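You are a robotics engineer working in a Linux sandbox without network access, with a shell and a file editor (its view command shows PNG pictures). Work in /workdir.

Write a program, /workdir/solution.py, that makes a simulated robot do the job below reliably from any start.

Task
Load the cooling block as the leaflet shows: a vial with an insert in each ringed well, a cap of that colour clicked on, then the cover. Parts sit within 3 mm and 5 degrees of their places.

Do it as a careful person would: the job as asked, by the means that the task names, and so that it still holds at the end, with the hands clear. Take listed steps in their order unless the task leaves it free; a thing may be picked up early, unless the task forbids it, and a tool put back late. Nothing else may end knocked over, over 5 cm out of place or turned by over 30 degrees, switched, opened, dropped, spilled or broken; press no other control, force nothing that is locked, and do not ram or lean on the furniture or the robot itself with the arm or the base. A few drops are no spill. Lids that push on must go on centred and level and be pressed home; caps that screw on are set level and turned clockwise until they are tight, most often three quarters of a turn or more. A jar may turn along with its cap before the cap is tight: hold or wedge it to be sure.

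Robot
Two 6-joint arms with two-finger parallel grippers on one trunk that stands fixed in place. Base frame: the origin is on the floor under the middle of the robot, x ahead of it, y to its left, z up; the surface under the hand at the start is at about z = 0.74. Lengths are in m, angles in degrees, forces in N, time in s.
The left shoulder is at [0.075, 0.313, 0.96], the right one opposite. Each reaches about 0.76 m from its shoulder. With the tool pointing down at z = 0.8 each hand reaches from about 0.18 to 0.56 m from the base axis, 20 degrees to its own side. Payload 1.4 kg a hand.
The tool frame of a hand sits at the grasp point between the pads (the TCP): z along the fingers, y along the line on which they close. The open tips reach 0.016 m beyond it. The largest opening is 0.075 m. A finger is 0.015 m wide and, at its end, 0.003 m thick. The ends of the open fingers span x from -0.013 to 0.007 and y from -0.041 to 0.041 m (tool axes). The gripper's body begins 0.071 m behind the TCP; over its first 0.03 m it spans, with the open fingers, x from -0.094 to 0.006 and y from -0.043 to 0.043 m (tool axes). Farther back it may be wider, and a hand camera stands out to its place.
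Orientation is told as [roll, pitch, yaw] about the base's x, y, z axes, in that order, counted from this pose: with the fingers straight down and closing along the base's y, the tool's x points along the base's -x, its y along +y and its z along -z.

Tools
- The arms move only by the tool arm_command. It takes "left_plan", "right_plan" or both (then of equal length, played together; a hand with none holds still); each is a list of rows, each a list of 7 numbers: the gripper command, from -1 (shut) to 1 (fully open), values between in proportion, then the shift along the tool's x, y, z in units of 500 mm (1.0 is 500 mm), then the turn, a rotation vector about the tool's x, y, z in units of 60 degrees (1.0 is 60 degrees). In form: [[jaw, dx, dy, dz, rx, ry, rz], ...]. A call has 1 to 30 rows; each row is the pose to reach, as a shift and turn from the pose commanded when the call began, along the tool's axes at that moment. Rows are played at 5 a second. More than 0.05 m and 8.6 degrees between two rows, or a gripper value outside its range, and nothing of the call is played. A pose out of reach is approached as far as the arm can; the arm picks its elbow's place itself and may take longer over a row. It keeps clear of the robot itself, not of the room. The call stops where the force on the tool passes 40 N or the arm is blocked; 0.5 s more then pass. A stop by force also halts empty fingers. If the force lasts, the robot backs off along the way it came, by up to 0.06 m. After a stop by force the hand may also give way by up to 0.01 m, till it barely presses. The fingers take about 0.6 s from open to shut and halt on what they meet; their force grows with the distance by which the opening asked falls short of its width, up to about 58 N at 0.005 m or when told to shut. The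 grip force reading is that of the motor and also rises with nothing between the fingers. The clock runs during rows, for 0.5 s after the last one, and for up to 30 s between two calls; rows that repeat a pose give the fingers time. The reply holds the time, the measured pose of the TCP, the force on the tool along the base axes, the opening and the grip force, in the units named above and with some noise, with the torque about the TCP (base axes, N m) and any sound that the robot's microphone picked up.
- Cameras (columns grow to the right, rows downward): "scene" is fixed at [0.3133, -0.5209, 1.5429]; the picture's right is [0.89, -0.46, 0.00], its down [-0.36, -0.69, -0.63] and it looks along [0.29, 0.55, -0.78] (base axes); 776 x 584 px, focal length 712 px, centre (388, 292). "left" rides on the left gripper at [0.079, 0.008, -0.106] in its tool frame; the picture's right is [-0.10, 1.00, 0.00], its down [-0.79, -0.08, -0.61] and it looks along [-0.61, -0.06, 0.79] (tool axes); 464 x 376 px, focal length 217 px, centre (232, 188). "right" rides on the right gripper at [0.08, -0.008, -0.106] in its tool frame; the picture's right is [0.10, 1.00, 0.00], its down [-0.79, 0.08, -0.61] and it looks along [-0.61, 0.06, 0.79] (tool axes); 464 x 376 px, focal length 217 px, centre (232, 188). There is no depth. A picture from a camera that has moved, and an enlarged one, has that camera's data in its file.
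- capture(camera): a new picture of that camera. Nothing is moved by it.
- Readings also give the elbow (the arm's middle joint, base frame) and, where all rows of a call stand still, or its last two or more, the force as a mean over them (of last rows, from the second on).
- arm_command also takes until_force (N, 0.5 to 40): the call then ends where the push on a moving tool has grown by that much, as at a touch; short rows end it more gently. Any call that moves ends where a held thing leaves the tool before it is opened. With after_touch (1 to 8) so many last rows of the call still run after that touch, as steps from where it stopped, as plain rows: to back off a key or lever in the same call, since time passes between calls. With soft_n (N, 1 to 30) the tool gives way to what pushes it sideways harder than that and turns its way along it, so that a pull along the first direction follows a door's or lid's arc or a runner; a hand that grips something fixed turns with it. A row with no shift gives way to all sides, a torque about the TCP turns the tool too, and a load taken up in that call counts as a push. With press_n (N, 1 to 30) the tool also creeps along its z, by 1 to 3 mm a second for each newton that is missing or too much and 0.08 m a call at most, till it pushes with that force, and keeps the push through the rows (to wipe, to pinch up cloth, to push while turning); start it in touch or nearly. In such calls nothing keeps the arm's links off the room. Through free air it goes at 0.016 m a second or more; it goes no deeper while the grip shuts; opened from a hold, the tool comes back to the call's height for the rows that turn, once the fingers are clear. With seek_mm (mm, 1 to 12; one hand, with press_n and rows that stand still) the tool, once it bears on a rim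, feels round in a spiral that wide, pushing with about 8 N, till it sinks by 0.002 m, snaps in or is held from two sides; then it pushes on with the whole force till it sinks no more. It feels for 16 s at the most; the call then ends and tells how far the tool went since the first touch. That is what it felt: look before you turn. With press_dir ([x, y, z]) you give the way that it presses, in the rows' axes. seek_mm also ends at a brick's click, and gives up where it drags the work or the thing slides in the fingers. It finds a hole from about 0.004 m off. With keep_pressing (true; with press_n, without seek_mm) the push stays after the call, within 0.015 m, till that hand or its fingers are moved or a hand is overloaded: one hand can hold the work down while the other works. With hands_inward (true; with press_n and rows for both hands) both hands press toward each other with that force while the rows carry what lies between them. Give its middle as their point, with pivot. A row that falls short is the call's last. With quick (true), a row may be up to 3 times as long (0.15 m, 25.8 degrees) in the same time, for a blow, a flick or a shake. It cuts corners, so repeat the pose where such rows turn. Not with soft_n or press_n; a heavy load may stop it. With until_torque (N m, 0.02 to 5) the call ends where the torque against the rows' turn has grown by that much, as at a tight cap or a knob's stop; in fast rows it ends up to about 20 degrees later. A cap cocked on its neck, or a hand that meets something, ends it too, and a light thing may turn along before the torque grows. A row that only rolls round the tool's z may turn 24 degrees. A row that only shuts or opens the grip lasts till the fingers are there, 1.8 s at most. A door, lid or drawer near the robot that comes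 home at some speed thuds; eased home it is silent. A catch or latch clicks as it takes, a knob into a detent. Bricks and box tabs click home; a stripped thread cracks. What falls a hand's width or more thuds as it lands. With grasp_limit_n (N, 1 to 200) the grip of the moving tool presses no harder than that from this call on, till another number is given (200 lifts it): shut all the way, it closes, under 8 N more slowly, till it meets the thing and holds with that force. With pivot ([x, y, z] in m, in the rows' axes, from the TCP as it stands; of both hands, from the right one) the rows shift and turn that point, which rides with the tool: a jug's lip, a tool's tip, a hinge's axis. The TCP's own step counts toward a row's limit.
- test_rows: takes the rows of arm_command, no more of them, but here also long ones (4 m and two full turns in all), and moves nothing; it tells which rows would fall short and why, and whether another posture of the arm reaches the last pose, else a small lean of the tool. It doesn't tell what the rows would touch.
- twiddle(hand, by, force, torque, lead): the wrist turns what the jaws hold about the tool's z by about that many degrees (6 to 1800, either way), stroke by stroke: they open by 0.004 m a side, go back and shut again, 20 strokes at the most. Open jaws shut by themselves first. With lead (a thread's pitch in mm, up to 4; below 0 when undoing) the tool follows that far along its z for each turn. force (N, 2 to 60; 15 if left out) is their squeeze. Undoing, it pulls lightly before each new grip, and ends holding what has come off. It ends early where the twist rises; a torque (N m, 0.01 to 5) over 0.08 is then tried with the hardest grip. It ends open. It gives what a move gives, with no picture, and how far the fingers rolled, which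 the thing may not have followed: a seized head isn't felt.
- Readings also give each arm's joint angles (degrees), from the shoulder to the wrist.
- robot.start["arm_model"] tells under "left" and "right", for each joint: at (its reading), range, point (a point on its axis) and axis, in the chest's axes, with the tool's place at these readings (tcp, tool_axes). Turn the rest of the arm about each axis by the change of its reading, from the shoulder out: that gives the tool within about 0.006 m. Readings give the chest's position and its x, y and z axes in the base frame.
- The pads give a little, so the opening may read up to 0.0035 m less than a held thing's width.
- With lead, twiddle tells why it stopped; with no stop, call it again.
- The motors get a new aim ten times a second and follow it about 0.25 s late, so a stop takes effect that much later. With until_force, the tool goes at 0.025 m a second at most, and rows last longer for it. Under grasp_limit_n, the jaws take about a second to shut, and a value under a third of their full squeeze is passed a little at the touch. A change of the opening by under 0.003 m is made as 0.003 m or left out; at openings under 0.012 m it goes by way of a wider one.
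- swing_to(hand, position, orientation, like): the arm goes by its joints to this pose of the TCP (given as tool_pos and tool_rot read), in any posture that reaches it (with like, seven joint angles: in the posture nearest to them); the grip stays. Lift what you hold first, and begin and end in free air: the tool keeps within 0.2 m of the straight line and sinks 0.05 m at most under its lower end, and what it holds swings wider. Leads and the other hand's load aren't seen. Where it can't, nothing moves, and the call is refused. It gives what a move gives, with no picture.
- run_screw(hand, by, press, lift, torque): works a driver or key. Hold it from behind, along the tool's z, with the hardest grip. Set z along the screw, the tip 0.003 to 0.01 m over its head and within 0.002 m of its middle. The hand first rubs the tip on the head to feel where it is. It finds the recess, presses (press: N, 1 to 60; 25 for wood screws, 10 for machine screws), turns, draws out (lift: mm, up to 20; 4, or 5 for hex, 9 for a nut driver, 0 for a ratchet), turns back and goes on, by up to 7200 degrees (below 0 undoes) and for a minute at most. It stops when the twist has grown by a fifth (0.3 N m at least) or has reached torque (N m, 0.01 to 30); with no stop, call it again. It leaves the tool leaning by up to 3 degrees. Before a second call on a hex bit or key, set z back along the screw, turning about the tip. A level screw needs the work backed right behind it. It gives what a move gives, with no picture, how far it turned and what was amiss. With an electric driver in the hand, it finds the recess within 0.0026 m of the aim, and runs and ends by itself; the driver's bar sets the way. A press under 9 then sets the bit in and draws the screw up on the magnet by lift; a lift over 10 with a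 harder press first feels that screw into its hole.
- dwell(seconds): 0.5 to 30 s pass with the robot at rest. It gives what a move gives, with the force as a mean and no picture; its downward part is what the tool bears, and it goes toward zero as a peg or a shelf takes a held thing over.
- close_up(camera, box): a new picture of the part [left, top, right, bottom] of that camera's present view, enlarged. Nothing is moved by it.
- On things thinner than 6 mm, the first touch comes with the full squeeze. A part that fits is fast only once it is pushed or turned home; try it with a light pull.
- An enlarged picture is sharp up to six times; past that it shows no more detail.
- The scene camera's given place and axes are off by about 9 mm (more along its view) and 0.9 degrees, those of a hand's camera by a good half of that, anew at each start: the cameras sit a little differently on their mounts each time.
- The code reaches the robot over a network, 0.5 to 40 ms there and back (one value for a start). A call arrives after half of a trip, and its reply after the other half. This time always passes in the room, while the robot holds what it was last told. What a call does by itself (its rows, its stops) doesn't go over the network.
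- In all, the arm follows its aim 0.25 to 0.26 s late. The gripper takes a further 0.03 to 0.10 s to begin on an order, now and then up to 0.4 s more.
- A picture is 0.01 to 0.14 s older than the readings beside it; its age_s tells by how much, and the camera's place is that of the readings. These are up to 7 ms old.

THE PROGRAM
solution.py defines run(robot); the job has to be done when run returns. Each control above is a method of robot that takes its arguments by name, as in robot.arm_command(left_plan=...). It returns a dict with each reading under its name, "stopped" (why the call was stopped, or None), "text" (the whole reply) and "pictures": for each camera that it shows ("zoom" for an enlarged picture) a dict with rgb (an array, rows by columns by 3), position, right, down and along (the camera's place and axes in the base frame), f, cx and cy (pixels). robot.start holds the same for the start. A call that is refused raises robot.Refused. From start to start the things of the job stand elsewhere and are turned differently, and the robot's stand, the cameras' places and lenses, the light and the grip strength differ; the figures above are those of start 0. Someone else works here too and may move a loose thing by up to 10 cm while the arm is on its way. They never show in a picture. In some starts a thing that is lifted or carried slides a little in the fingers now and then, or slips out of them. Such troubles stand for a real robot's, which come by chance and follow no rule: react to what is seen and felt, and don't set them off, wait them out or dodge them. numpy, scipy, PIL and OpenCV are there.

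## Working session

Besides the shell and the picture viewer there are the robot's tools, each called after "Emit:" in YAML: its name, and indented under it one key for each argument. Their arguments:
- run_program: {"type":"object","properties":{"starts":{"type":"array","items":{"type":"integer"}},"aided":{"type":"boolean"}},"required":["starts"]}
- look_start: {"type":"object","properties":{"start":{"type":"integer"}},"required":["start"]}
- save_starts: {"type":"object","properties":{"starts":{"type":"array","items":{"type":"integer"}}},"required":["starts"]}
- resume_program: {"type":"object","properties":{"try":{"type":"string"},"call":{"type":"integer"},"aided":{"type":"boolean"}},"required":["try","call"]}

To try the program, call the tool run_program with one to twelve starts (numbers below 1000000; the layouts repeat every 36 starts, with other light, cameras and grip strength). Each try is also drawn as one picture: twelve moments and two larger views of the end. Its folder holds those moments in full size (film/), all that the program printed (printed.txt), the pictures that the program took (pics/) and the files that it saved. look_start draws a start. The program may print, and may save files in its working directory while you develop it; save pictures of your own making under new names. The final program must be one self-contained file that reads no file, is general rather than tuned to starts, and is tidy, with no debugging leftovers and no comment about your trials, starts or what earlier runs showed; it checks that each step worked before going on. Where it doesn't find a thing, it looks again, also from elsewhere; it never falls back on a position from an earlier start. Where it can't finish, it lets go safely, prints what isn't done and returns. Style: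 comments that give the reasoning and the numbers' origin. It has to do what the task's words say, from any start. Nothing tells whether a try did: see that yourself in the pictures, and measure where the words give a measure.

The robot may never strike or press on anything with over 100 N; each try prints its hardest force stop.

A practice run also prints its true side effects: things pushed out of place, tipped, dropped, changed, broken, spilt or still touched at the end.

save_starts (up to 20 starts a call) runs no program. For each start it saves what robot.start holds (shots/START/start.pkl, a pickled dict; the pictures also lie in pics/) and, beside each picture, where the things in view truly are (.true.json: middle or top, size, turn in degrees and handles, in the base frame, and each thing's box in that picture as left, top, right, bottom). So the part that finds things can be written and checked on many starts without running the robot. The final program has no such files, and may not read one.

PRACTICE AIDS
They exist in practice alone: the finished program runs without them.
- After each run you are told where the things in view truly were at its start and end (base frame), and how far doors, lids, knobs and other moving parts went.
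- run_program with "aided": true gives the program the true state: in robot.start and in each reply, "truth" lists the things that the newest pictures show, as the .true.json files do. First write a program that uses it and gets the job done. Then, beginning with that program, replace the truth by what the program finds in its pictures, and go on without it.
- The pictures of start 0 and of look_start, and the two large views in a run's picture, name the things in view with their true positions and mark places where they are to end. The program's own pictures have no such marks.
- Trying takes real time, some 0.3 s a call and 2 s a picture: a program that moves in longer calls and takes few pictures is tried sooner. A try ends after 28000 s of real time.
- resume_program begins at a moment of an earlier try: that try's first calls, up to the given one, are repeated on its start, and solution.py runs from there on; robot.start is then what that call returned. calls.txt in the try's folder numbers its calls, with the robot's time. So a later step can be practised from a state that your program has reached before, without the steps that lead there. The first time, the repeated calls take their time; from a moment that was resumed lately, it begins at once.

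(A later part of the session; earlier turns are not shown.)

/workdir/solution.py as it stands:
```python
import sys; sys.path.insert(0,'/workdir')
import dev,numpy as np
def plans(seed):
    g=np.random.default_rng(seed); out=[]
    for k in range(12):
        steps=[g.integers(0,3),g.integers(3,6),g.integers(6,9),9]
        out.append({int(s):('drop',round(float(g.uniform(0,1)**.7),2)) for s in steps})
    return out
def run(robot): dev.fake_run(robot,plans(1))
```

Emit:
run_program:
  starts: [242,243,244,247,249,250]
  aided: true

```text
start 242: the program ran to its end; ended at 756 s after 542 calls; force stops 0; side effects: none; picture: runs/033_start242/film.png
truly, at the start (base frame, m): amber vial middle [0.578, 0.234, 0.77], turned -91.0 degrees; vial insert middle [0.534, 0.234, 0.768], turned -91.0 degrees; amber vial middle [0.577, 0.189, 0.77], turned -91.0 degrees; vial insert middle [0.533, 0.189, 0.768], turned -91.0 degrees; amber vial middle [0.577, 0.144, 0.77], turned -91.0 degrees; vial insert middle [0.533, 0.144, 0.768], turned -91.0 degrees; clear block cover middle [0.527, -0.247, 0.783], turned 50.0 degrees; red snap cap middle [0.493, 0.145, 0.752], turned -91.0 degrees; yellow snap cap middle [0.494, 0.235, 0.752], turned -91.0 degrees; green snap cap middle [0.493, 0.19, 0.752], turned -91.0 degrees; vial cooling block middle [0.54, -0.01, 0.753], turned -90.0 degrees; cover board middle [0.539, -0.224, 0.744], turned -96.0 degrees; vial board middle [0.541, 0.189, 0.752], turned -91.0 degrees
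truly, at the end (base frame, m): amber vial middle [0.51, -0.039, 0.77], turned -107.0 degrees; amber vial middle [0.51, 0.04, 0.77], turned -134.0 degrees; vial insert middle [0.551, 0.0, 0.771], turned -109.0 degrees; amber vial middle [0.55, 0.0, 0.77], turned -98.0 degrees; vial insert middle [0.51, -0.039, 0.771], turned -101.0 degrees; clear block cover middle [0.54, -0.011, 0.783], turned 90.0 degrees; red snap cap middle [0.51, 0.04, 0.79], turned -96.0 degrees; yellow snap cap middle [0.55, 0.0, 0.79], turned -135.0 degrees; green snap cap middle [0.51, -0.039, 0.79], turned -97.0 degrees; cover board middle [0.539, -0.224, 0.744], turned -96.0 degrees; vial board middle [0.542, 0.19, 0.752], turned -90.0 degrees; yellow duster middle [0.658, 0.396, 0.757], its own corners [[0.551, 0.466, 0.741], [0.554, 0.364, 0.741], [0.747, 0.387, 0.741], [0.698, 0.505, 0.741]], 33% lying open; vial cooling block middle [0.54, -0.01, 0.753], turned -90.0 degrees
fakes 5 {2: ('drop', 0.98), 5: ('drop', 0.63), 6: ('drop', 0.22), 9: ('drop', 0.72)}
the vial in the red well: FAKE: the held thing left the tool
the insert in the red well: FAKE: the held thing left the tool
the insert in the red well: it doesn't show in the hand as it should
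the yellow cap: FAKE: the held thing left the tool
the cover: FAKE: the held thing left the tool
missing []
done 538 410

start 243: the program ran to its end; ended at 759 s after 544 calls; force stops 0; side effects: none; picture: runs/033_start243/film.png
truly, at the start (base frame, m): amber vial middle [0.526, 0.235, 0.77], turned -90.0 degrees; vial insert middle [0.482, 0.235, 0.768], turned -90.0 degrees; amber vial middle [0.55, 0.179, 0.77], turned 156.0 degrees; vial insert middle [0.482, 0.19, 0.768], turned -90.0 degrees; amber vial middle [0.526, 0.145, 0.77], turned -90.0 degrees; vial insert middle [0.482, 0.145, 0.768], turned -90.0 degrees; clear block cover middle [0.498, -0.259, 0.781], turned -18.0 degrees; red snap cap middle [0.442, 0.145, 0.752], turned -90.0 degrees; yellow snap cap middle [0.437, 0.244, 0.752], turned -33.0 degrees; green snap cap middle [0.442, 0.19, 0.752], turned -90.0 degrees; vial cooling block middle [0.49, -0.01, 0.753], turned -90.0 degrees; vial board middle [0.49, 0.19, 0.752], turned -90.0 degrees; cover board middle [0.504, -0.19, 0.744], turned -86.0 degrees; yellow duster middle [0.608, 0.396, 0.757], its own corners [[0.501, 0.466, 0.741], [0.505, 0.363, 0.741], [0.697, 0.387, 0.741], [0.648, 0.505, 0.741]], 33% lying open
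truly, at the end (base frame, m): amber vial middle [0.46, -0.04, 0.77], turned -118.0 degrees; vial insert middle [0.5, 0.0, 0.771], turned -116.0 degrees; amber vial middle [0.46, 0.04, 0.77], turned 145.0 degrees; vial insert middle [0.461, 0.04, 0.771], turned 108.0 degrees; amber vial middle [0.5, 0.0, 0.77], turned -107.0 degrees; vial insert middle [0.459, -0.04, 0.771], turned -101.0 degrees; clear block cover middle [0.49, -0.011, 0.783], turned 90.0 degrees; red snap cap middle [0.46, 0.04, 0.79], turned -121.0 degrees; yellow snap cap middle [0.5, 0.0, 0.79], turned -61.0 degrees; green snap cap middle [0.46, -0.04, 0.79], turned -110.0 degrees; vial board middle [0.49, 0.189, 0.752], turned -90.0 degrees; cover board middle [0.504, -0.19, 0.744], turned -86.0 degrees; yellow duster middle [0.608, 0.396, 0.757], its own corners [[0.501, 0.466, 0.741], [0.505, 0.363, 0.741], [0.697, 0.387, 0.741], [0.648, 0.505, 0.741]], 33% lying open; vial cooling block middle [0.49, -0.01, 0.753], turned -90.0 degrees
fakes 1 {2: ('drop', 0.54), 3: ('drop', 0.66), 8: ('drop', 0.08), 9: ('drop', 0.82)}
the vial in the red well: FAKE: the held thing left the tool
the insert in the yellow well: FAKE: the held thing left the tool
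the insert in the yellow well: it doesn't show in the hand as it should
the red cap: FAKE: the held thing left the tool
the cover: FAKE: the held thing left the tool
missing []
done 540 425

start 244: the program ran to its end; ended at 1152 s after 794 calls; force stops 0; side effects: none; picture: runs/033_start244/film.png
truly, at the start (base frame, m): amber vial middle [0.58, 0.279, 0.77], turned -92.0 degrees; vial insert middle [0.536, 0.281, 0.768], turned -92.0 degrees; amber vial middle [0.578, 0.234, 0.77], turned -92.0 degrees; vial insert middle [0.534, 0.236, 0.768], turned -92.0 degrees; amber vial middle [0.576, 0.189, 0.77], turned -92.0 degrees; vial insert middle [0.532, 0.191, 0.768], turned -92.0 degrees; clear block cover middle [0.565, -0.213, 0.783], turned -48.0 degrees; red snap cap middle [0.503, 0.195, 0.752], turned 69.0 degrees; yellow snap cap middle [0.496, 0.283, 0.752], turned -92.0 degrees; green snap cap middle [0.494, 0.238, 0.752], turned -92.0 degrees; vial board middle [0.542, 0.236, 0.752], turned -92.0 degrees; vial cooling block middle [0.54, 0.04, 0.753], turned -90.0 degrees; cover board middle [0.543, -0.16, 0.744], turned -98.0 degrees; yellow duster middle [0.658, 0.446, 0.757], its own corners [[0.551, 0.516, 0.741], [0.555, 0.413, 0.741], [0.747, 0.437, 0.741], [0.698, 0.555, 0.741]], 33% lying open
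truly, at the end (base frame, m): amber vial middle [0.51, 0.01, 0.77], turned -116.0 degrees; vial insert middle [0.51, 0.01, 0.771], turned -115.0 degrees; amber vial middle [0.51, 0.09, 0.77], turned -104.0 degrees; vial insert middle [0.509, 0.09, 0.771], turned -103.0 degrees; amber vial middle [0.551, 0.05, 0.77], turned -100.0 degrees; vial insert middle [0.551, 0.05, 0.771], turned -100.0 degrees; clear block cover middle [0.54, 0.04, 0.783], turned 90.0 degrees; red snap cap middle [0.51, 0.09, 0.79], turned 59.0 degrees; yellow snap cap middle [0.551, 0.05, 0.79], turned -112.0 degrees; green snap cap middle [0.51, 0.01, 0.79], turned -8.0 degrees; vial board middle [0.542, 0.236, 0.752], turned -92.0 degrees; cover board middle [0.543, -0.16, 0.744], turned -98.0 degrees; yellow duster middle [0.658, 0.446, 0.757], its own corners [[0.551, 0.516, 0.741], [0.555, 0.413, 0.741], [0.747, 0.437, 0.741], [0.698, 0.555, 0.741]], 33% lying open; vial cooling block middle [0.54, 0.04, 0.753], turned -90.0 degrees
fakes 3 {0: ('drop', 0.33), 4: ('drop', 0.39), 7: ('drop', 0.82), 9: ('drop', 0.41)}
the vial in the yellow well: FAKE: the held thing left the tool
the insert in the green well: FAKE: the held thing left the tool
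the green cap: FAKE: the held thing left the tool
the cover: FAKE: the held thing left the tool
the cover: it isn't where it was
the cover: the jaws didn't close on it
the cover: it isn't where it was
missing []
done 790 717

start 247: the program ran to its end; ended at 883 s after 624 calls; force stops 0; side effects: none; picture: runs/033_start247/film.png
truly, at the start (base frame, m): amber vial middle [0.534, 0.24, 0.77], turned -93.0 degrees; vial insert middle [0.49, 0.243, 0.768], turned -93.0 degrees; amber vial middle [0.531, 0.196, 0.77], turned -93.0 degrees; vial insert middle [0.487, 0.198, 0.768], turned -93.0 degrees; amber vial middle [0.529, 0.151, 0.77], turned -93.0 degrees; vial insert middle [0.485, 0.153, 0.768], turned -93.0 degrees; clear block cover middle [0.472, -0.271, 0.782], turned 5.0 degrees; red snap cap middle [0.445, 0.156, 0.752], turned -93.0 degrees; yellow snap cap middle [0.45, 0.245, 0.752], turned -93.0 degrees; green snap cap middle [0.447, 0.2, 0.752], turned -93.0 degrees; vial board middle [0.495, 0.198, 0.752], turned -93.0 degrees; vial cooling block middle [0.49, -0.01, 0.753], turned -90.0 degrees; cover board middle [0.497, -0.204, 0.744], turned -97.0 degrees; yellow duster middle [0.608, 0.396, 0.757], its own corners [[0.501, 0.466, 0.741], [0.505, 0.363, 0.741], [0.697, 0.387, 0.741], [0.648, 0.505, 0.741]], 33% lying open
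truly, at the end (base frame, m): amber vial middle [0.46, 0.04, 0.77], turned -52.0 degrees; vial insert middle [0.461, 0.04, 0.771], turned -169.0 degrees; amber vial middle [0.46, -0.04, 0.77], turned -105.0 degrees; vial insert middle [0.46, -0.04, 0.771], turned -112.0 degrees; amber vial middle [0.5, 0.0, 0.77], turned -105.0 degrees; vial insert middle [0.501, 0.0, 0.771], turned -105.0 degrees; clear block cover middle [0.491, -0.01, 0.783], turned 90.0 degrees; red snap cap middle [0.46, 0.04, 0.79], turned -81.0 degrees; yellow snap cap middle [0.5, 0.0, 0.79], turned -114.0 degrees; green snap cap middle [0.46, -0.04, 0.79], turned -113.0 degrees; cover board middle [0.497, -0.204, 0.744], turned -97.0 degrees; vial board middle [0.496, 0.199, 0.752], turned -93.0 degrees; yellow duster middle [0.608, 0.396, 0.757], its own corners [[0.501, 0.466, 0.741], [0.505, 0.363, 0.741], [0.697, 0.387, 0.741], [0.648, 0.505, 0.741]], 33% lying open; vial cooling block middle [0.49, -0.01, 0.753], turned -90.0 degrees
fakes 0 {1: ('drop', 0.26), 4: ('drop', 0.96), 8: ('drop', 0.44), 9: ('drop', 0.55)}
the vial in the green well: FAKE: the held thing left the tool
the insert in the green well: FAKE: the held thing left the tool
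the red cap: FAKE: the held thing left the tool
the red cap: it isn't where it was
the cover: FAKE: the held thing left the tool
missing []
done 620 496

start 249: the program ran to its end; ended at 1322 s after 968 calls; force stops 0; side effects: none; picture: runs/033_start249/film.png
truly, at the start (base frame, m): amber vial middle [0.585, 0.231, 0.77], turned -88.0 degrees; vial insert middle [0.541, 0.229, 0.768], turned -88.0 degrees; amber vial middle [0.586, 0.186, 0.77], turned -88.0 degrees; vial insert middle [0.542, 0.184, 0.768], turned -88.0 degrees; amber vial middle [0.588, 0.141, 0.77], turned -88.0 degrees; vial insert middle [0.544, 0.139, 0.768], turned -88.0 degrees; clear block cover middle [0.504, -0.281, 0.781], turned -98.0 degrees; red snap cap middle [0.504, 0.138, 0.752], turned -88.0 degrees; yellow snap cap middle [0.495, 0.239, 0.752], turned 83.0 degrees; green snap cap middle [0.492, 0.18, 0.752], turned 175.0 degrees; vial board middle [0.55, 0.184, 0.752], turned -88.0 degrees; vial cooling block middle [0.54, -0.01, 0.753], turned -90.0 degrees; cover board middle [0.55, -0.217, 0.744], turned -90.0 degrees; yellow duster middle [0.658, 0.396, 0.757], its own corners [[0.551, 0.466, 0.741], [0.555, 0.363, 0.741], [0.747, 0.387, 0.741], [0.698, 0.505, 0.741]], 33% lying open
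truly, at the end (base frame, m): amber vial middle [0.503, -0.035, 0.77], turned 15.0 degrees; vial insert middle [0.504, -0.035, 0.771], turned -111.0 degrees; amber vial middle [0.508, 0.044, 0.77], turned -86.0 degrees; vial insert middle [0.529, 0.0, 0.766], turned -108.0 degrees; amber vial middle [0.546, 0.003, 0.77], turned -101.0 degrees; vial insert middle [0.546, 0.003, 0.771], turned -72.0 degrees; clear block cover middle [0.504, -0.281, 0.781], turned -98.0 degrees; red snap cap middle [0.503, 0.138, 0.752], turned -88.0 degrees; yellow snap cap middle [0.495, 0.24, 0.752], turned 83.0 degrees; green snap cap middle [0.491, 0.181, 0.752], turned 175.0 degrees; cover board middle [0.55, -0.217, 0.744], turned -90.0 degrees; vial board middle [0.55, 0.185, 0.752], turned -88.0 degrees; yellow duster middle [0.658, 0.396, 0.757], its own corners [[0.551, 0.466, 0.741], [0.555, 0.363, 0.741], [0.747, 0.387, 0.741], [0.698, 0.505, 0.741]], 33% lying open; vial cooling block middle [0.535, -0.007, 0.753], turned -93.0 degrees
fakes 4 {1: ('drop', 0.97), 4: ('drop', 0.8), 6: ('drop', 0.65), 9: ('drop', 0.41)}
the vial in the green well: FAKE: the held thing left the tool
the vial in the green well: it doesn't show in the hand as it should
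the vial in the green well: it isn't where it was
the vial in the green well: the fingers met something on the way down
the vial in the red well: there is no way to take it
the vial in the red well: it isn't where it was
the insert in the green well: FAKE: the held thing left the tool
the insert in the green well: it doesn't show in the hand as it should
the insert in the red well: the jaws didn't close on it
the insert in the red well: it isn't where it was
the insert in the red well: there is no way to take it
the insert in the red well: there is no way to take it
the insert in the red well: there is no way to take it
the insert in the red well: there is no way to take it
the insert in the red well: there is no way to take it
the insert in the red well: it isn't where it was
Traceback (most recent call last):
  File "/workdir/dev.py", line 43, in run
    dump(job,r,k); job.log('#### step',k,step[0],round(time.time()-t0)); job.complete(*step)
                                                                         ~~~~~~~~~~~~^^^^^^^
  File "/workdir/dev.py", line 111, in comp
    return complete(self,name,kind,colour)
  File "/workdir/core.py", line 2291, in complete
    raise Trouble(f"{attempt + 1} attempts failed")
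core.Trouble: 8 attempts failed

start 250: the program ran to its end; ended at 944 s after 632 calls; force stops 0; side effects: none; picture: runs/033_start250/film.png
truly, at the start (base frame, m): amber vial middle [0.532, 0.196, 0.77], turned -85.0 degrees; vial insert middle [0.488, 0.192, 0.768], turned -85.0 degrees; amber vial middle [0.536, 0.151, 0.77], turned -85.0 degrees; vial insert middle [0.492, 0.147, 0.768], turned -85.0 degrees; amber vial middle [0.54, 0.106, 0.77], turned -85.0 degrees; vial insert middle [0.496, 0.103, 0.768], turned -85.0 degrees; clear block cover middle [0.503, -0.251, 0.783], turned 104.0 degrees; red snap cap middle [0.455, 0.079, 0.752], turned 150.0 degrees; yellow snap cap middle [0.448, 0.189, 0.752], turned -85.0 degrees; green snap cap middle [0.452, 0.144, 0.752], turned -85.0 degrees; vial cooling block middle [0.49, -0.06, 0.753], turned -90.0 degrees; cover board middle [0.474, -0.277, 0.744], turned -103.0 degrees; vial board middle [0.5, 0.148, 0.752], turned -85.0 degrees; vial set leaflet middle [0.725, -0.151, 0.873], turned -89.0 degrees; yellow duster middle [0.608, 0.346, 0.757], its own corners [[0.501, 0.416, 0.741], [0.505, 0.313, 0.741], [0.697, 0.337, 0.741], [0.648, 0.455, 0.741]], 33% lying open
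truly, at the end (base frame, m): amber vial middle [0.46, -0.09, 0.77], turned -112.0 degrees; vial insert middle [0.46, -0.09, 0.771], turned -104.0 degrees; amber vial middle [0.46, -0.01, 0.77], turned 1.0 degrees; vial insert middle [0.461, -0.01, 0.771], turned -169.0 degrees; amber vial middle [0.5, -0.05, 0.77], turned -99.0 degrees; vial insert middle [0.5, -0.05, 0.771], turned -87.0 degrees; clear block cover middle [0.49, -0.06, 0.783], turned 90.0 degrees; red snap cap middle [0.46, -0.01, 0.79], turned -161.0 degrees; yellow snap cap middle [0.5, -0.05, 0.79], turned -109.0 degrees; green snap cap middle [0.46, -0.09, 0.79], turned -105.0 degrees; cover board middle [0.474, -0.277, 0.744], turned -103.0 degrees; vial board middle [0.5, 0.148, 0.752], turned -85.0 degrees; yellow duster middle [0.608, 0.346, 0.757], its own corners [[0.501, 0.416, 0.741], [0.505, 0.313, 0.741], [0.697, 0.337, 0.741], [0.648, 0.455, 0.741]], 33% lying open; vial cooling block middle [0.49, -0.06, 0.753], turned -90.0 degrees; vial set leaflet middle [0.725, -0.151, 0.873], turned -89.0 degrees
fakes 2 {2: ('drop', 0.85), 4: ('drop', 0.43), 8: ('drop', 0.57), 9: ('drop', 0.24)}
the vial in the red well: FAKE: the held thing left the tool
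the vial in the red well: it isn't where it was
the insert in the green well: FAKE: the held thing left the tool
the red cap: FAKE: the held thing left the tool
the cover: FAKE: the held thing left the tool
missing []
done 628 569
```

```bash
cd /workdir && ls && wc -l src/*.py && cat build.sh final.py
```

```text
__pycache__
an1.py
an10.py
an2.py
an3.py
an4.py
an5.py
an6.py
an7.py
an8.py
an9.py
build.sh
core.py
dev.py
e1.py
e2.py
e3.py
e4.py
e5.py
e6.py
e7.py
e8.py
e9.py
ed.py
exp1.py
exp2.py
exp3.py
exp4.py
exp5.py
exp6.py
final.py
fingers.pkl
harness.py
kin.py
lg.py
listing.py
load2.py
load6.py
mkset.py
mont.py
pics
pnp8.pkl
rp.py
runs
sf.py
shots
solution.py
solution_dev.py
solution_fake.py
solution_safe1.py
src
src_ctx6
src_proto
start0
t1.py
t10.py
t11.py
t12.py
t13.py
t14.py
t15.py
t16.py
t17.py
t18.py
t19.py
t2.py
t20.py
t21.py
t22.py
t23.py
t24.py
t25.py
t26.py
t27.py
t28.py
t29.py
t3.py
t30.py
t31.py
t32.py
t33.py
t34.py
t35.py
t36.py
t37.py
t38.py
t39.py
t4.py
t40.py
t41.py
t42.py
t43.py
t44.py
t5.py
t6.py
t7.py
t8.py
t9.py
v
viz.py
   127 src/a_geometry.py
   128 src/b_view.py
   137 src/c_block.py
    97 src/d_outline.py
    61 src/e_hand.py
   322 src/f_arm.py
   194 src/g_parts.py
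   302 src/h_bench.py
   114 src/h_cover.py
   163 src/i_grasps.py
   306 src/j_lookout.py
   395 src/k_job.py
  2346 total
#!/bin/bash
cd /workdir; cat src/*.py > core.py
"""core.py without its logging -> final form"""
import ast,sys
src=open('/workdir/core.py').read(); tree=ast.parse(src); lines=src.split('\n'); drop=set()
def is_log(s): return isinstance(s,ast.Expr) and isinstance(s.value,ast.Call) and isinstance(s.value.func,ast.Attribute) and s.value.func.attr=='log' and getattr(s.value.func.value,'id','')=='self'
for n in ast.walk(tree):
    if is_log(n): drop|=set(range(n.lineno,n.end_lineno+1))
    if isinstance(n,ast.FunctionDef) and n.name=='log': drop|=set(range(n.lineno,n.end_lineno+2))
    if isinstance(n,ast.If):
        if all(map(is_log,n.body)): assert not n.orelse; drop|=set(range(n.lineno,n.end_lineno+1))
        if n.orelse and all(map(is_log,n.orelse)): drop.add(n.orelse[0].lineno-1)
out='\n'.join(l for i,l in enumerate(lines,1) if i not in drop)
ast.parse(out); open(sys.argv[1] if len(sys.argv)>1 else '/workdir/solution.py','w').write(out)
print(out.count('\n'),'lines; longest',max(map(len,out.split('\n'))),'; log left:',out.count('.log('))
```

```bash
cd /workdir && cat src/k_job.py
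```

```text
# ---------------------------------------------------------------- the job

ATTEMPTS = 8  # at each step


def pale_in_mouth(view, vial):
    """How pale it is just inside a vial's mouth, where the rim of an insert would be."""
    rim = 3.3 * MM * circle(36)
    rim = rim[rim @ (view.eye - vial.top) < 0]  # its far side isn't hidden by the glass
    points = vial.top + rim[:, None] - np.linspace(0, 3 * MM, 7)[:, None] * UP
    return np.median(sample(view.rgb, view.project(points)).min(2).max(1))


class Job(Lookout):
    """The left hand loads the small parts and the right one the cover, while the other hand's camera watches."""

    def __init__(self, robot):
        super().__init__(robot)
        self.last_seen = None  # where a part went missing or was put down
        self.tried = []  # the tool's poses for the grasps of the present step

    # -- taking and putting down

    def hide_nearer(self, view, part):
        for other in self.bench.parts:
            if other.kind is not COVER and norm(other.middle - view.eye) < norm(part.middle - view.eye) - 12 * MM:
                view.hide(apply(other.T, other.hull()), 0.5 * MM)

    def lose(self, part, why):
        self.last_seen = part.middle
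        self.bench.failures.append(part.middle)
        if part in self.bench.parts:
            self.bench.parts.remove(part)
        raise Trouble(why)

    def look_at(self, arm, grasp, near):
        """Finds a part again from the hand above it, and tells whether the grasp still suits it."""
        part, kind = grasp.part, grasp.part.kind
        view = self.look(arm, part.middle, 0.11 if kind is COVER else 0.07)
        anchored = kind is not COVER and self.anchor(arm, view, part.middle)
        self.hide_nearer(view, part)
        first = Part(kind, part.T, self.bench)
        height = 2.5 * MM if near and not anchored else 0.5 * MM  # only from near does its size tell its distance
        fit = part.refit(view, height)
        self.log("look", part.kind.name, anchored, fit.share, fit.visible, difference(fit.T, first.T) * 1000)
        if kind is not COVER and not near:  # from near, the fingers or a rail may hide what tells its ends apart
            turned = first.reversed().refit(view, height)
            self.log("reversed", turned.evidence - fit.evidence)
            fit = turned if turned.evidence > fit.evidence + 10 else fit
        if fit.share < 0.55:
            if kind is not COVER and not anchored and self.bench.ground(first.middle) > TABLE_Z:
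                self.forget_board()
            self.lose(part, "it isn't where it was")
        part.T = fit.T
        if kind is not COVER:  # it rests where it did, so a change of height is the arm's error
            lift = (first.middle[2] - part.middle[2]) * UP
            part.T = shifted(part.T, lift)
            arm.trust(view, shifted(view.camera, lift))
        return part.axis @ first.axis > 0 and grasp.gap() > -1.5 * MM

    def pick(self, arm, grasp):
        """Takes a part, unless a closer look shows that it needs another grasp; tells whether it did."""
        part, kind = grasp.part, grasp.part.kind
        self.log("== pick", kind.name, "az", azimuth_of(grasp.tool) / DEG, "lean", lean_of(grasp.tool) / DEG, grasp.opening,
                 grasp.pad * 1000, "gap", grasp.gap() * 1000, "cost", grasp.cost)
        self.tried.append(grasp.tool)
        self.make_room(arm, grasp.tool)
        arm.opening = grasp.opening
        arm.travel(shifted(grasp.tool, 25 * MM * UP))
        if not self.look_at(arm, grasp, near=False):
            return False
        hover = arm.above(grasp.tool, max(part.top[2], part.prism().top) + 5 * MM)
        arm.move(shifted(hover, (arm.tool[2, 3] - hover[2, 3]) * UP), hover, step=8 * MM)
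        if not self.look_at(arm, grasp, near=True):
            return False
        arm.settle(shifted(grasp.tool, (hover[2, 3] - grasp.tool[2, 3]) * UP), 1.5 * MM, 4 * MM)
        arm.move(grasp.tool, step=6 * MM, touching=True)
        if arm.tool[2, 3] > grasp.tool[2, 3] + 5 * MM:
            self.lose(part, "the fingers met something on the way down")
        arm.settle(grasp.tool, 1.2 * MM, 1.0 * MM, tries=2)
        self.log("at grasp", difference(grasp.tool, arm.tool) * 1000)
        # The grip on anything as thin as an insert ignores the limit, so it is eased by asking for less.
        arm.set_jaws(grasp.width - (2.7 if grasp.width < 8 * MM else 4.5) * MM, 6, grasp_limit_n=kind.force)
        self.log("grip", arm.width * 1000)
        if not arm.gripping or arm.width > grasp.width + 2 * MM:
            self.lose(part, "the jaws didn't close on it")
        arm.held, arm.grip, arm.snapped = part, grasp.grip_at(arm.tool), False
        self.bench.parts.remove(part)
        arm.move(shifted(arm.tool, 22 * MM * UP), step=3 * MM, touching=True)  # slowly out of its hole
        return True

    def let_go(self, arm):
        part, arm.held = arm.held, None
        self.last_seen = apply(arm.tool @ arm.grip, part.kind.length / 2 * UP)
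        arm.set_jaws(max(arm.width, 2 * part.kind.radius) + 10 * MM)
        arm.move(shifted(arm.tool, 30 * MM * UP), step=6 * MM)

    def spots(self, arm):
        """Places on the free mat between the robot and the block."""
        side = np.sign(arm.shoulder[1])
        places = ((0.34, 0.12), (0.32, 0.08), (0.33, 0.0), (0.32, 0.2), (0.32, 0.32), (0.33, -0.08))
        return [np.array([x, self.bench.block[1, 3] + side * y, TABLE_Z]) for x, y in places]

    def set_down(self, arm):
        """Puts the held part on the mat, so that it can be taken in a better way."""
        T = way_down(arm, arm.held, arm.grip, lean_of(arm.tool), self.spots(arm))
        if T is None:
            raise Trouble("there is no place to put it down")
        self.log("set down", T[:3, 3] * 1000, "az", azimuth_of(T) / DEG, "lean", lean_of(T) / DEG, (T @ arm.grip)[:3, 2])
        self.make_room(arm, T)
        arm.travel(T)
        arm.move(shifted(T, 8 * MM * UP), step=8 * MM)
        arm.touch_down(T)
        self.log("down", difference(arm.tool, T) * 1000)
        self.let_go(arm)

    def plan(self, arm, parts, mouth, host):
        """The cheapest grasp on any of these parts, and whether the part can go straight from it into its place."""
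        def way(grasp, stage):
            if stage < 2:
                return way_in(arm, grasp.part, grasp.grip, mouth, host, strain=stage)
            return way_down(arm, grasp.part, grasp.grip, lean_of(grasp.tool), self.spots(arm), worst=stage - 2)

        grasps = [grasp for part in parts for grasp in grasps_for(arm, part)]
        for grasp in grasps if self.tried else ():  # what has failed once isn't simply tried again
            changes = [difference(T, grasp.tool) for T in self.tried]
            grasp.cost += 2 * sum(norm(change[:3]) < 15 * MM and norm(change[3:]) < 15 * DEG for change in changes)
        grasps.sort(key=lambda grasp: grasp.cost)
        best, least = None, np.inf
        for stage, extra in enumerate((0, 4, 10, 16, 22)):
            for grasp in grasps:
                if grasp.cost + extra >= least:
                    break
                if way(grasp, stage) is not None and arm.reaches(grasp.tool):
                    best, least = (grasp, stage < 2), grasp.cost + extra
        if not best:
            self.lose(parts[0], "there is no way to take it")
        return best

    def fetch(self, arm, kind, mouth, host):
        """Takes a part so that it can go into its place; one that lies badly for that goes by way of the mat."""
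        for _ in range(6):
            parts, self.last_seen = self.find(kind, self.last_seen), None
            grasp, direct = self.plan(arm, parts, mouth, host)
            if self.pick(arm, grasp):
                if direct:
                    return
                self.set_down(arm)
        raise Trouble("it couldn't be taken the right way up")

    # -- putting in

    def measure(self, arm, mouth, host):
        """Finds the held part, and the vial that it goes to, from both hands."""
        part = arm.held
        if not arm.gripping:
            raise Trouble("it has left the hand")
        part.T = arm.tool @ arm.grip
        apart = norm(part.at(0) - mouth)
        views = self.look_both(arm, (mouth + part.at(part.kind.grip_height / 2)) / 2 - 5 * MM * UP,
                               0.11 if part.kind is COVER else 0.047 + apart / 2)
        part.T = arm.tool @ arm.grip
        for view in views:
            self.hide_nearer(view, part)
        unhidden = [view.hidden for view in views]
        for view in views if part.kind is INSERT else ():  # the vial's rim would pass for its foot
            view.hide(apply(host.T, host.kind.surface(2 * MM)), 1 * MM)
        fit = part.fit_held(views, arm.tool)
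        self.log("held", fit.shares, fit.visible, difference(inverse(arm.tool) @ fit.T, arm.grip) * 1000)
        if part.kind is not COVER and part.at(0)[2] > mouth[2] + 10 * MM:  # both its ends are in sight
            turned = part.reversed().fit_held(views, arm.tool)
            self.log("reversed", turned.evidence - fit.evidence)
            fit = turned if turned.evidence > fit.evidence + 20 else fit
        # Among the cover's many edges, four points in ten find one by chance; it must do better than that in each view.
        if fit.share < 0.45 or (part.kind is COVER and fit.shares.min() < 0.5):
            raise Trouble("it doesn't show in the hand as it should")
        part.T, arm.grip = fit.T, inverse(arm.tool) @ fit.T
        if not part.upright:
            raise Trouble("it isn't upright in the hand")
        if host and part.at(0)[2] > mouth[2] - 2 * MM:  # a vial has some play in its well
            for view, hidden in zip(views, unhidden):
                view.hidden = hidden | view.shadow(apply(part.T, part.hull()))
            freedom = motions(np.eye(3), [0.3 * MM, 0.3 * MM, 0], [1 * DEG, 1 * DEG, 0])
            host.T = host.squared(host.at(0))
            fit = fit_outline(host, host.T, views, freedom, host.at(9 * MM), 2 * MM)
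            self.log("vial", fit.shares, fit.visible, difference(fit.T, host.T) * 1000)
            if fit.share < 0.35:
                raise Trouble("the vial doesn't show in its well")
            host.T = fit.T

    def tool_to_put(self, arm, foot):
        return arm.held.squared(foot) @ inverse(arm.grip)

    def guide(self, arm, mouth, host):
        """Brings the held part's foot past the rim of its place.

        The arm comes to rest about 0.7 mm off however often it is corrected, which is more than the
        parts' play. So it tries: aimed 6 mm past the rim it presses with a few newtons at most, and
        the pictures tell whether the part went in.
        """
        part = arm.held
        for k in range(30):
            self.measure(arm, mouth, host)
            mouth = host.top if host else mouth
            low, high = np.array(part.rim_heights()) - mouth[2]
            off = norm(flat(part.at(0) - mouth))
            self.log("error", (part.at(0) - mouth) * 1000, "turn", difference(part.T, part.squared(mouth))[3:] / DEG, arm.force)
            if high < -2.5 * MM and off < 3.5 * MM:
                self.log("in after", k)
                return mouth
            over, touch, inside = (self.tool_to_put(arm, mouth + z * MM * UP) for z in (3, 1, -6))
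            if low < 0.5 * MM:
                arm.move(shifted(arm.tool, (3 * MM - low) * UP), over, step=2 * MM)
            if off < 2.2 * MM and low < 7 * MM:
                arm.move(touch, inside, step=1.5 * MM, touching=True)
            elif low > 7 * MM:  # a large correction is checked before the way down
                arm.move(shifted(over, (low - 3 * MM) * UP), *[over] * (off < 8 * MM), step=6 * MM)
            elif low >= 0.5 * MM:
                arm.move(over, step=3 * MM)
        raise Trouble("it doesn't go in")

    def press_home(self, arm, host):
        """Pushes the held cap on, a little harder each time, till it is heard or seen to snap."""
        q, point = arm.q, arm.held.top
        for force in (6, 12, 16, 19, 22, 25, 28):
            arm.push(q, point, [force - 2, force])
            self.log("push", force, arm.snapped, arm.force)
            if arm.snapped:
                break
        else:
            self.measure(arm, host.top, host)
            arm.snapped = arm.held.at(0)[2] < host.top[2] - 7.4 * MM  # a loose cap stops at 7 mm
        arm.push(arm.q, point, [force / 2, 0])
        if not arm.snapped:
            raise Trouble("it didn't snap on")

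    def deliver(self, arm, mouth, host):
        part = arm.held
        arm.rise()
        self.watch(self.other(arm))
        ways = (way_in(arm, part, arm.grip, mouth, host, strain) for strain in range(3))
        T = next((T for T in ways if T is not None), None)
        if T is None:
            raise Trouble("as it is held it can't be put in")
        self.log("way in: az", azimuth_of(T) / DEG, "lean", lean_of(T) / DEG)
        arm.travel(T)
        mouth = self.guide(arm, mouth, host)
        home = self.tool_to_put(arm, mouth - depth_for(part, arm.tool, arm.grip) * UP)
        if part.kind in CAPS.values():
            self.press_home(arm, host)
        elif part.kind is COVER:
            arm.touch_down(home)
        else:
            arm.move(home, step=3 * MM, touching=True)
        self.log("down", ((arm.tool @ arm.grip)[:3, 3] - mouth) * 1000, arm.force)
        self.let_go(arm)

    # -- checking

    def place_of(self, kind, colour):
        """The middle of the rim that a part goes past, and the vial whose rim that is."""
        if kind is COVER:
            return self.bench.block[:3, 3], None
        if kind is VIAL:
            return apply(self.bench.block, WELLS[self.bench.rings[colour]]), None
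        return self.loaded[colour][0].top, self.loaded[colour][0]

    def confirm(self, arm, kind, colour):
        """Looks whether a part sits in its place, and notes it if so."""
        bench = self.bench
        mouth, host = self.place_of(kind, colour)
        if kind is COVER:
            part = Cover(shifted(bench.block, -kind.depth * UP), bench)
        else:  # a vial stands on its well's floor, an insert on its vial's; a cap's skirt reaches down over the neck
            sunk = {VIAL: mouth[2] - HOLE_FLOOR_Z, INSERT: 42.5 * MM}.get(kind, kind.depth)
            well = apply(bench.block, WELLS[bench.rings[colour]])
            part = Part(kind, axis_frame(UP, flat(well) + (mouth[2] - sunk) * UP), bench)
        views = self.look_both(arm, part.at(kind.length - 20 * MM), 0.08 if kind is COVER else 0.048)
        if kind is INSERT:
            self.log("insert shows", pale_in_mouth(views[0], host))
            seen = pale_in_mouth(views[0], host) > 95  # amber glass gives about 35 of 255, an insert about 190
        else:
            sign = part.knob() if kind is COVER else part  # the cover's own edges are too faint to be sure of
            for view in views:
                self.hide_nearer(view, sign)
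            fit = sign.fit(views, 0.5, 0.7 * MM)
            off = difference(fit.T, sign.T)
            self.log("placed", fit.shares, fit.visible, off * 1000)
            if kind is VIAL:
                self.log("empty shows", pale_in_mouth(views[0], Part(kind, fit.T, bench)))
            # A vial's play lets it lean by 2 degrees, which moves its cap by 1.5 mm.
            seen = fit.share > 0.55 and norm(off[:2]) < 3 * MM and abs(off[2]) < 2 * MM and norm(off[3:]) < 4 * DEG
            if seen and kind in CAPS.values() and not arm.snapped:  # it only lies on the vial: it must be taken again
                bench.parts = [other for other in bench.parts if other.kind is not kind] + [Part(kind, fit.T, bench)]
                return False
        if seen:
            bench.parts = [other for other in bench.parts if other.kind is not kind or norm(other.middle - part.middle) > 10 * MM]
            bench.parts.append(part)
            self.loaded.setdefault(colour, []).append(part)
            self.last_seen = None
        return seen

    def recover(self, arm, kind, colour, put_down):
        """Brings the hand into free air after a mishap; tells whether the part has got to its place even so."""
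        if arm.held and (arm.snapped or not arm.gripping):
            self.let_go(arm)
        elif not arm.held:
            arm.set_jaws(max(arm.width + 4 * MM, 2 * kind.radius + 6 * MM))
        arm.rise()
        self.follow_block(self.other(arm))
        if arm.held:
            if put_down:
                self.set_down(arm)
            return False
        self.bench.astray.add(kind)
        mouth = self.place_of(kind, colour)[0]
        arm.travel(pose(leaning(bearing(mouth - arm.shoulder), 35 * DEG), mouth + 1.7 * kind.length * UP))  # it may lie askew there
        return self.confirm(arm, kind, colour)

    def complete(self, name, kind, colour=None):
        """One step of the leaflet, tried till it shows as done."""
        arm = self.right if kind is COVER else self.left
        arm.snapped, self.tried, self.vain_searches = False, [], 0
        for attempt in range(ATTEMPTS):
            try:
                if attempt and self.recover(arm, kind, colour, put_down=attempt % 2 == 0):
                    return
                if not arm.held:
                    self.fetch(arm, kind, *self.place_of(kind, colour))
                self.deliver(arm, *self.place_of(kind, colour))
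                if self.confirm(arm, kind, colour):
                    return
                print(f"{name}: it doesn't show in its place")
            except (Trouble, self.robot.Refused) as trouble:
                print(f"{name}: {trouble}")
                self.log("TROUBLE", name, trouble)
            if self.vain_searches == 3:
                break
        raise Trouble(f"{attempt + 1} attempts failed")

    def prepare(self):
        for attempt in range(3):
            try:
                self.get_bearings()
                break
            except (Trouble, self.robot.Refused) as trouble:
                print(f"measuring: {trouble}")
        else:
            raise Trouble("the block couldn't be measured")
        self.survey_for_cover(self.beside_block(0, -0.2))
        self.watch(self.right)

    def inspect(self):
        """Looks from both hands whether all caps still show in their places; gives the colours of those that don't."""
        views = self.look_both(self.right, self.bench.block[:3, 3] + 15 * MM * UP, 0.08)
        missing = []
        for colour in CAP_COLOURS:
            cap = self.loaded[colour][-1]
            points = apply(cap.T, cap.kind.surface(2 * MM, 2 * MM))
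            share = max(has_colour(sample(view.rgb, view.project(points)), colour, 0.45).mean() for view in views)
            self.log("inspect", colour, share)
            missing += [colour] if share < 0.4 else []
        return missing

    def finish(self):
        """Puts down what a hand still holds, and takes both hands away."""
        for arm in (self.right, self.left):
            for step in ([self.set_down] if arm.held else []) + [self.park]:
                try:
                    step(arm)
                except (Trouble, self.robot.Refused) as trouble:
                    print(f"clearing the {arm.side} hand: {trouble}")

    def steps(self):
        """The leaflet's order: all vials, all inserts, all caps, the cover. The well farthest from the left hand comes first."""
        colours = ("yellow", "green", "red")
        return ([(f"the vial in the {colour} well", VIAL, colour) for colour in colours] +
                [(f"the insert in the {colour} well", INSERT, colour) for colour in colours] +
                [(f"the {colour} cap", CAPS[colour], colour) for colour in colours] + [("the cover", COVER, None)])


def run(robot):
    job = Job(robot)
    to_do = job.steps()
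    try:
        job.prepare()
        while to_do:
            job.complete(*to_do[0])
            to_do.pop(0)
    except (Trouble, robot.Refused) as trouble:
        print(f"Stopped: {trouble}. Not done: {'; '.join(step[0] for step in to_do)}.")
    job.finish()
    if not to_do:
        print("The block is loaded and covered.")
```

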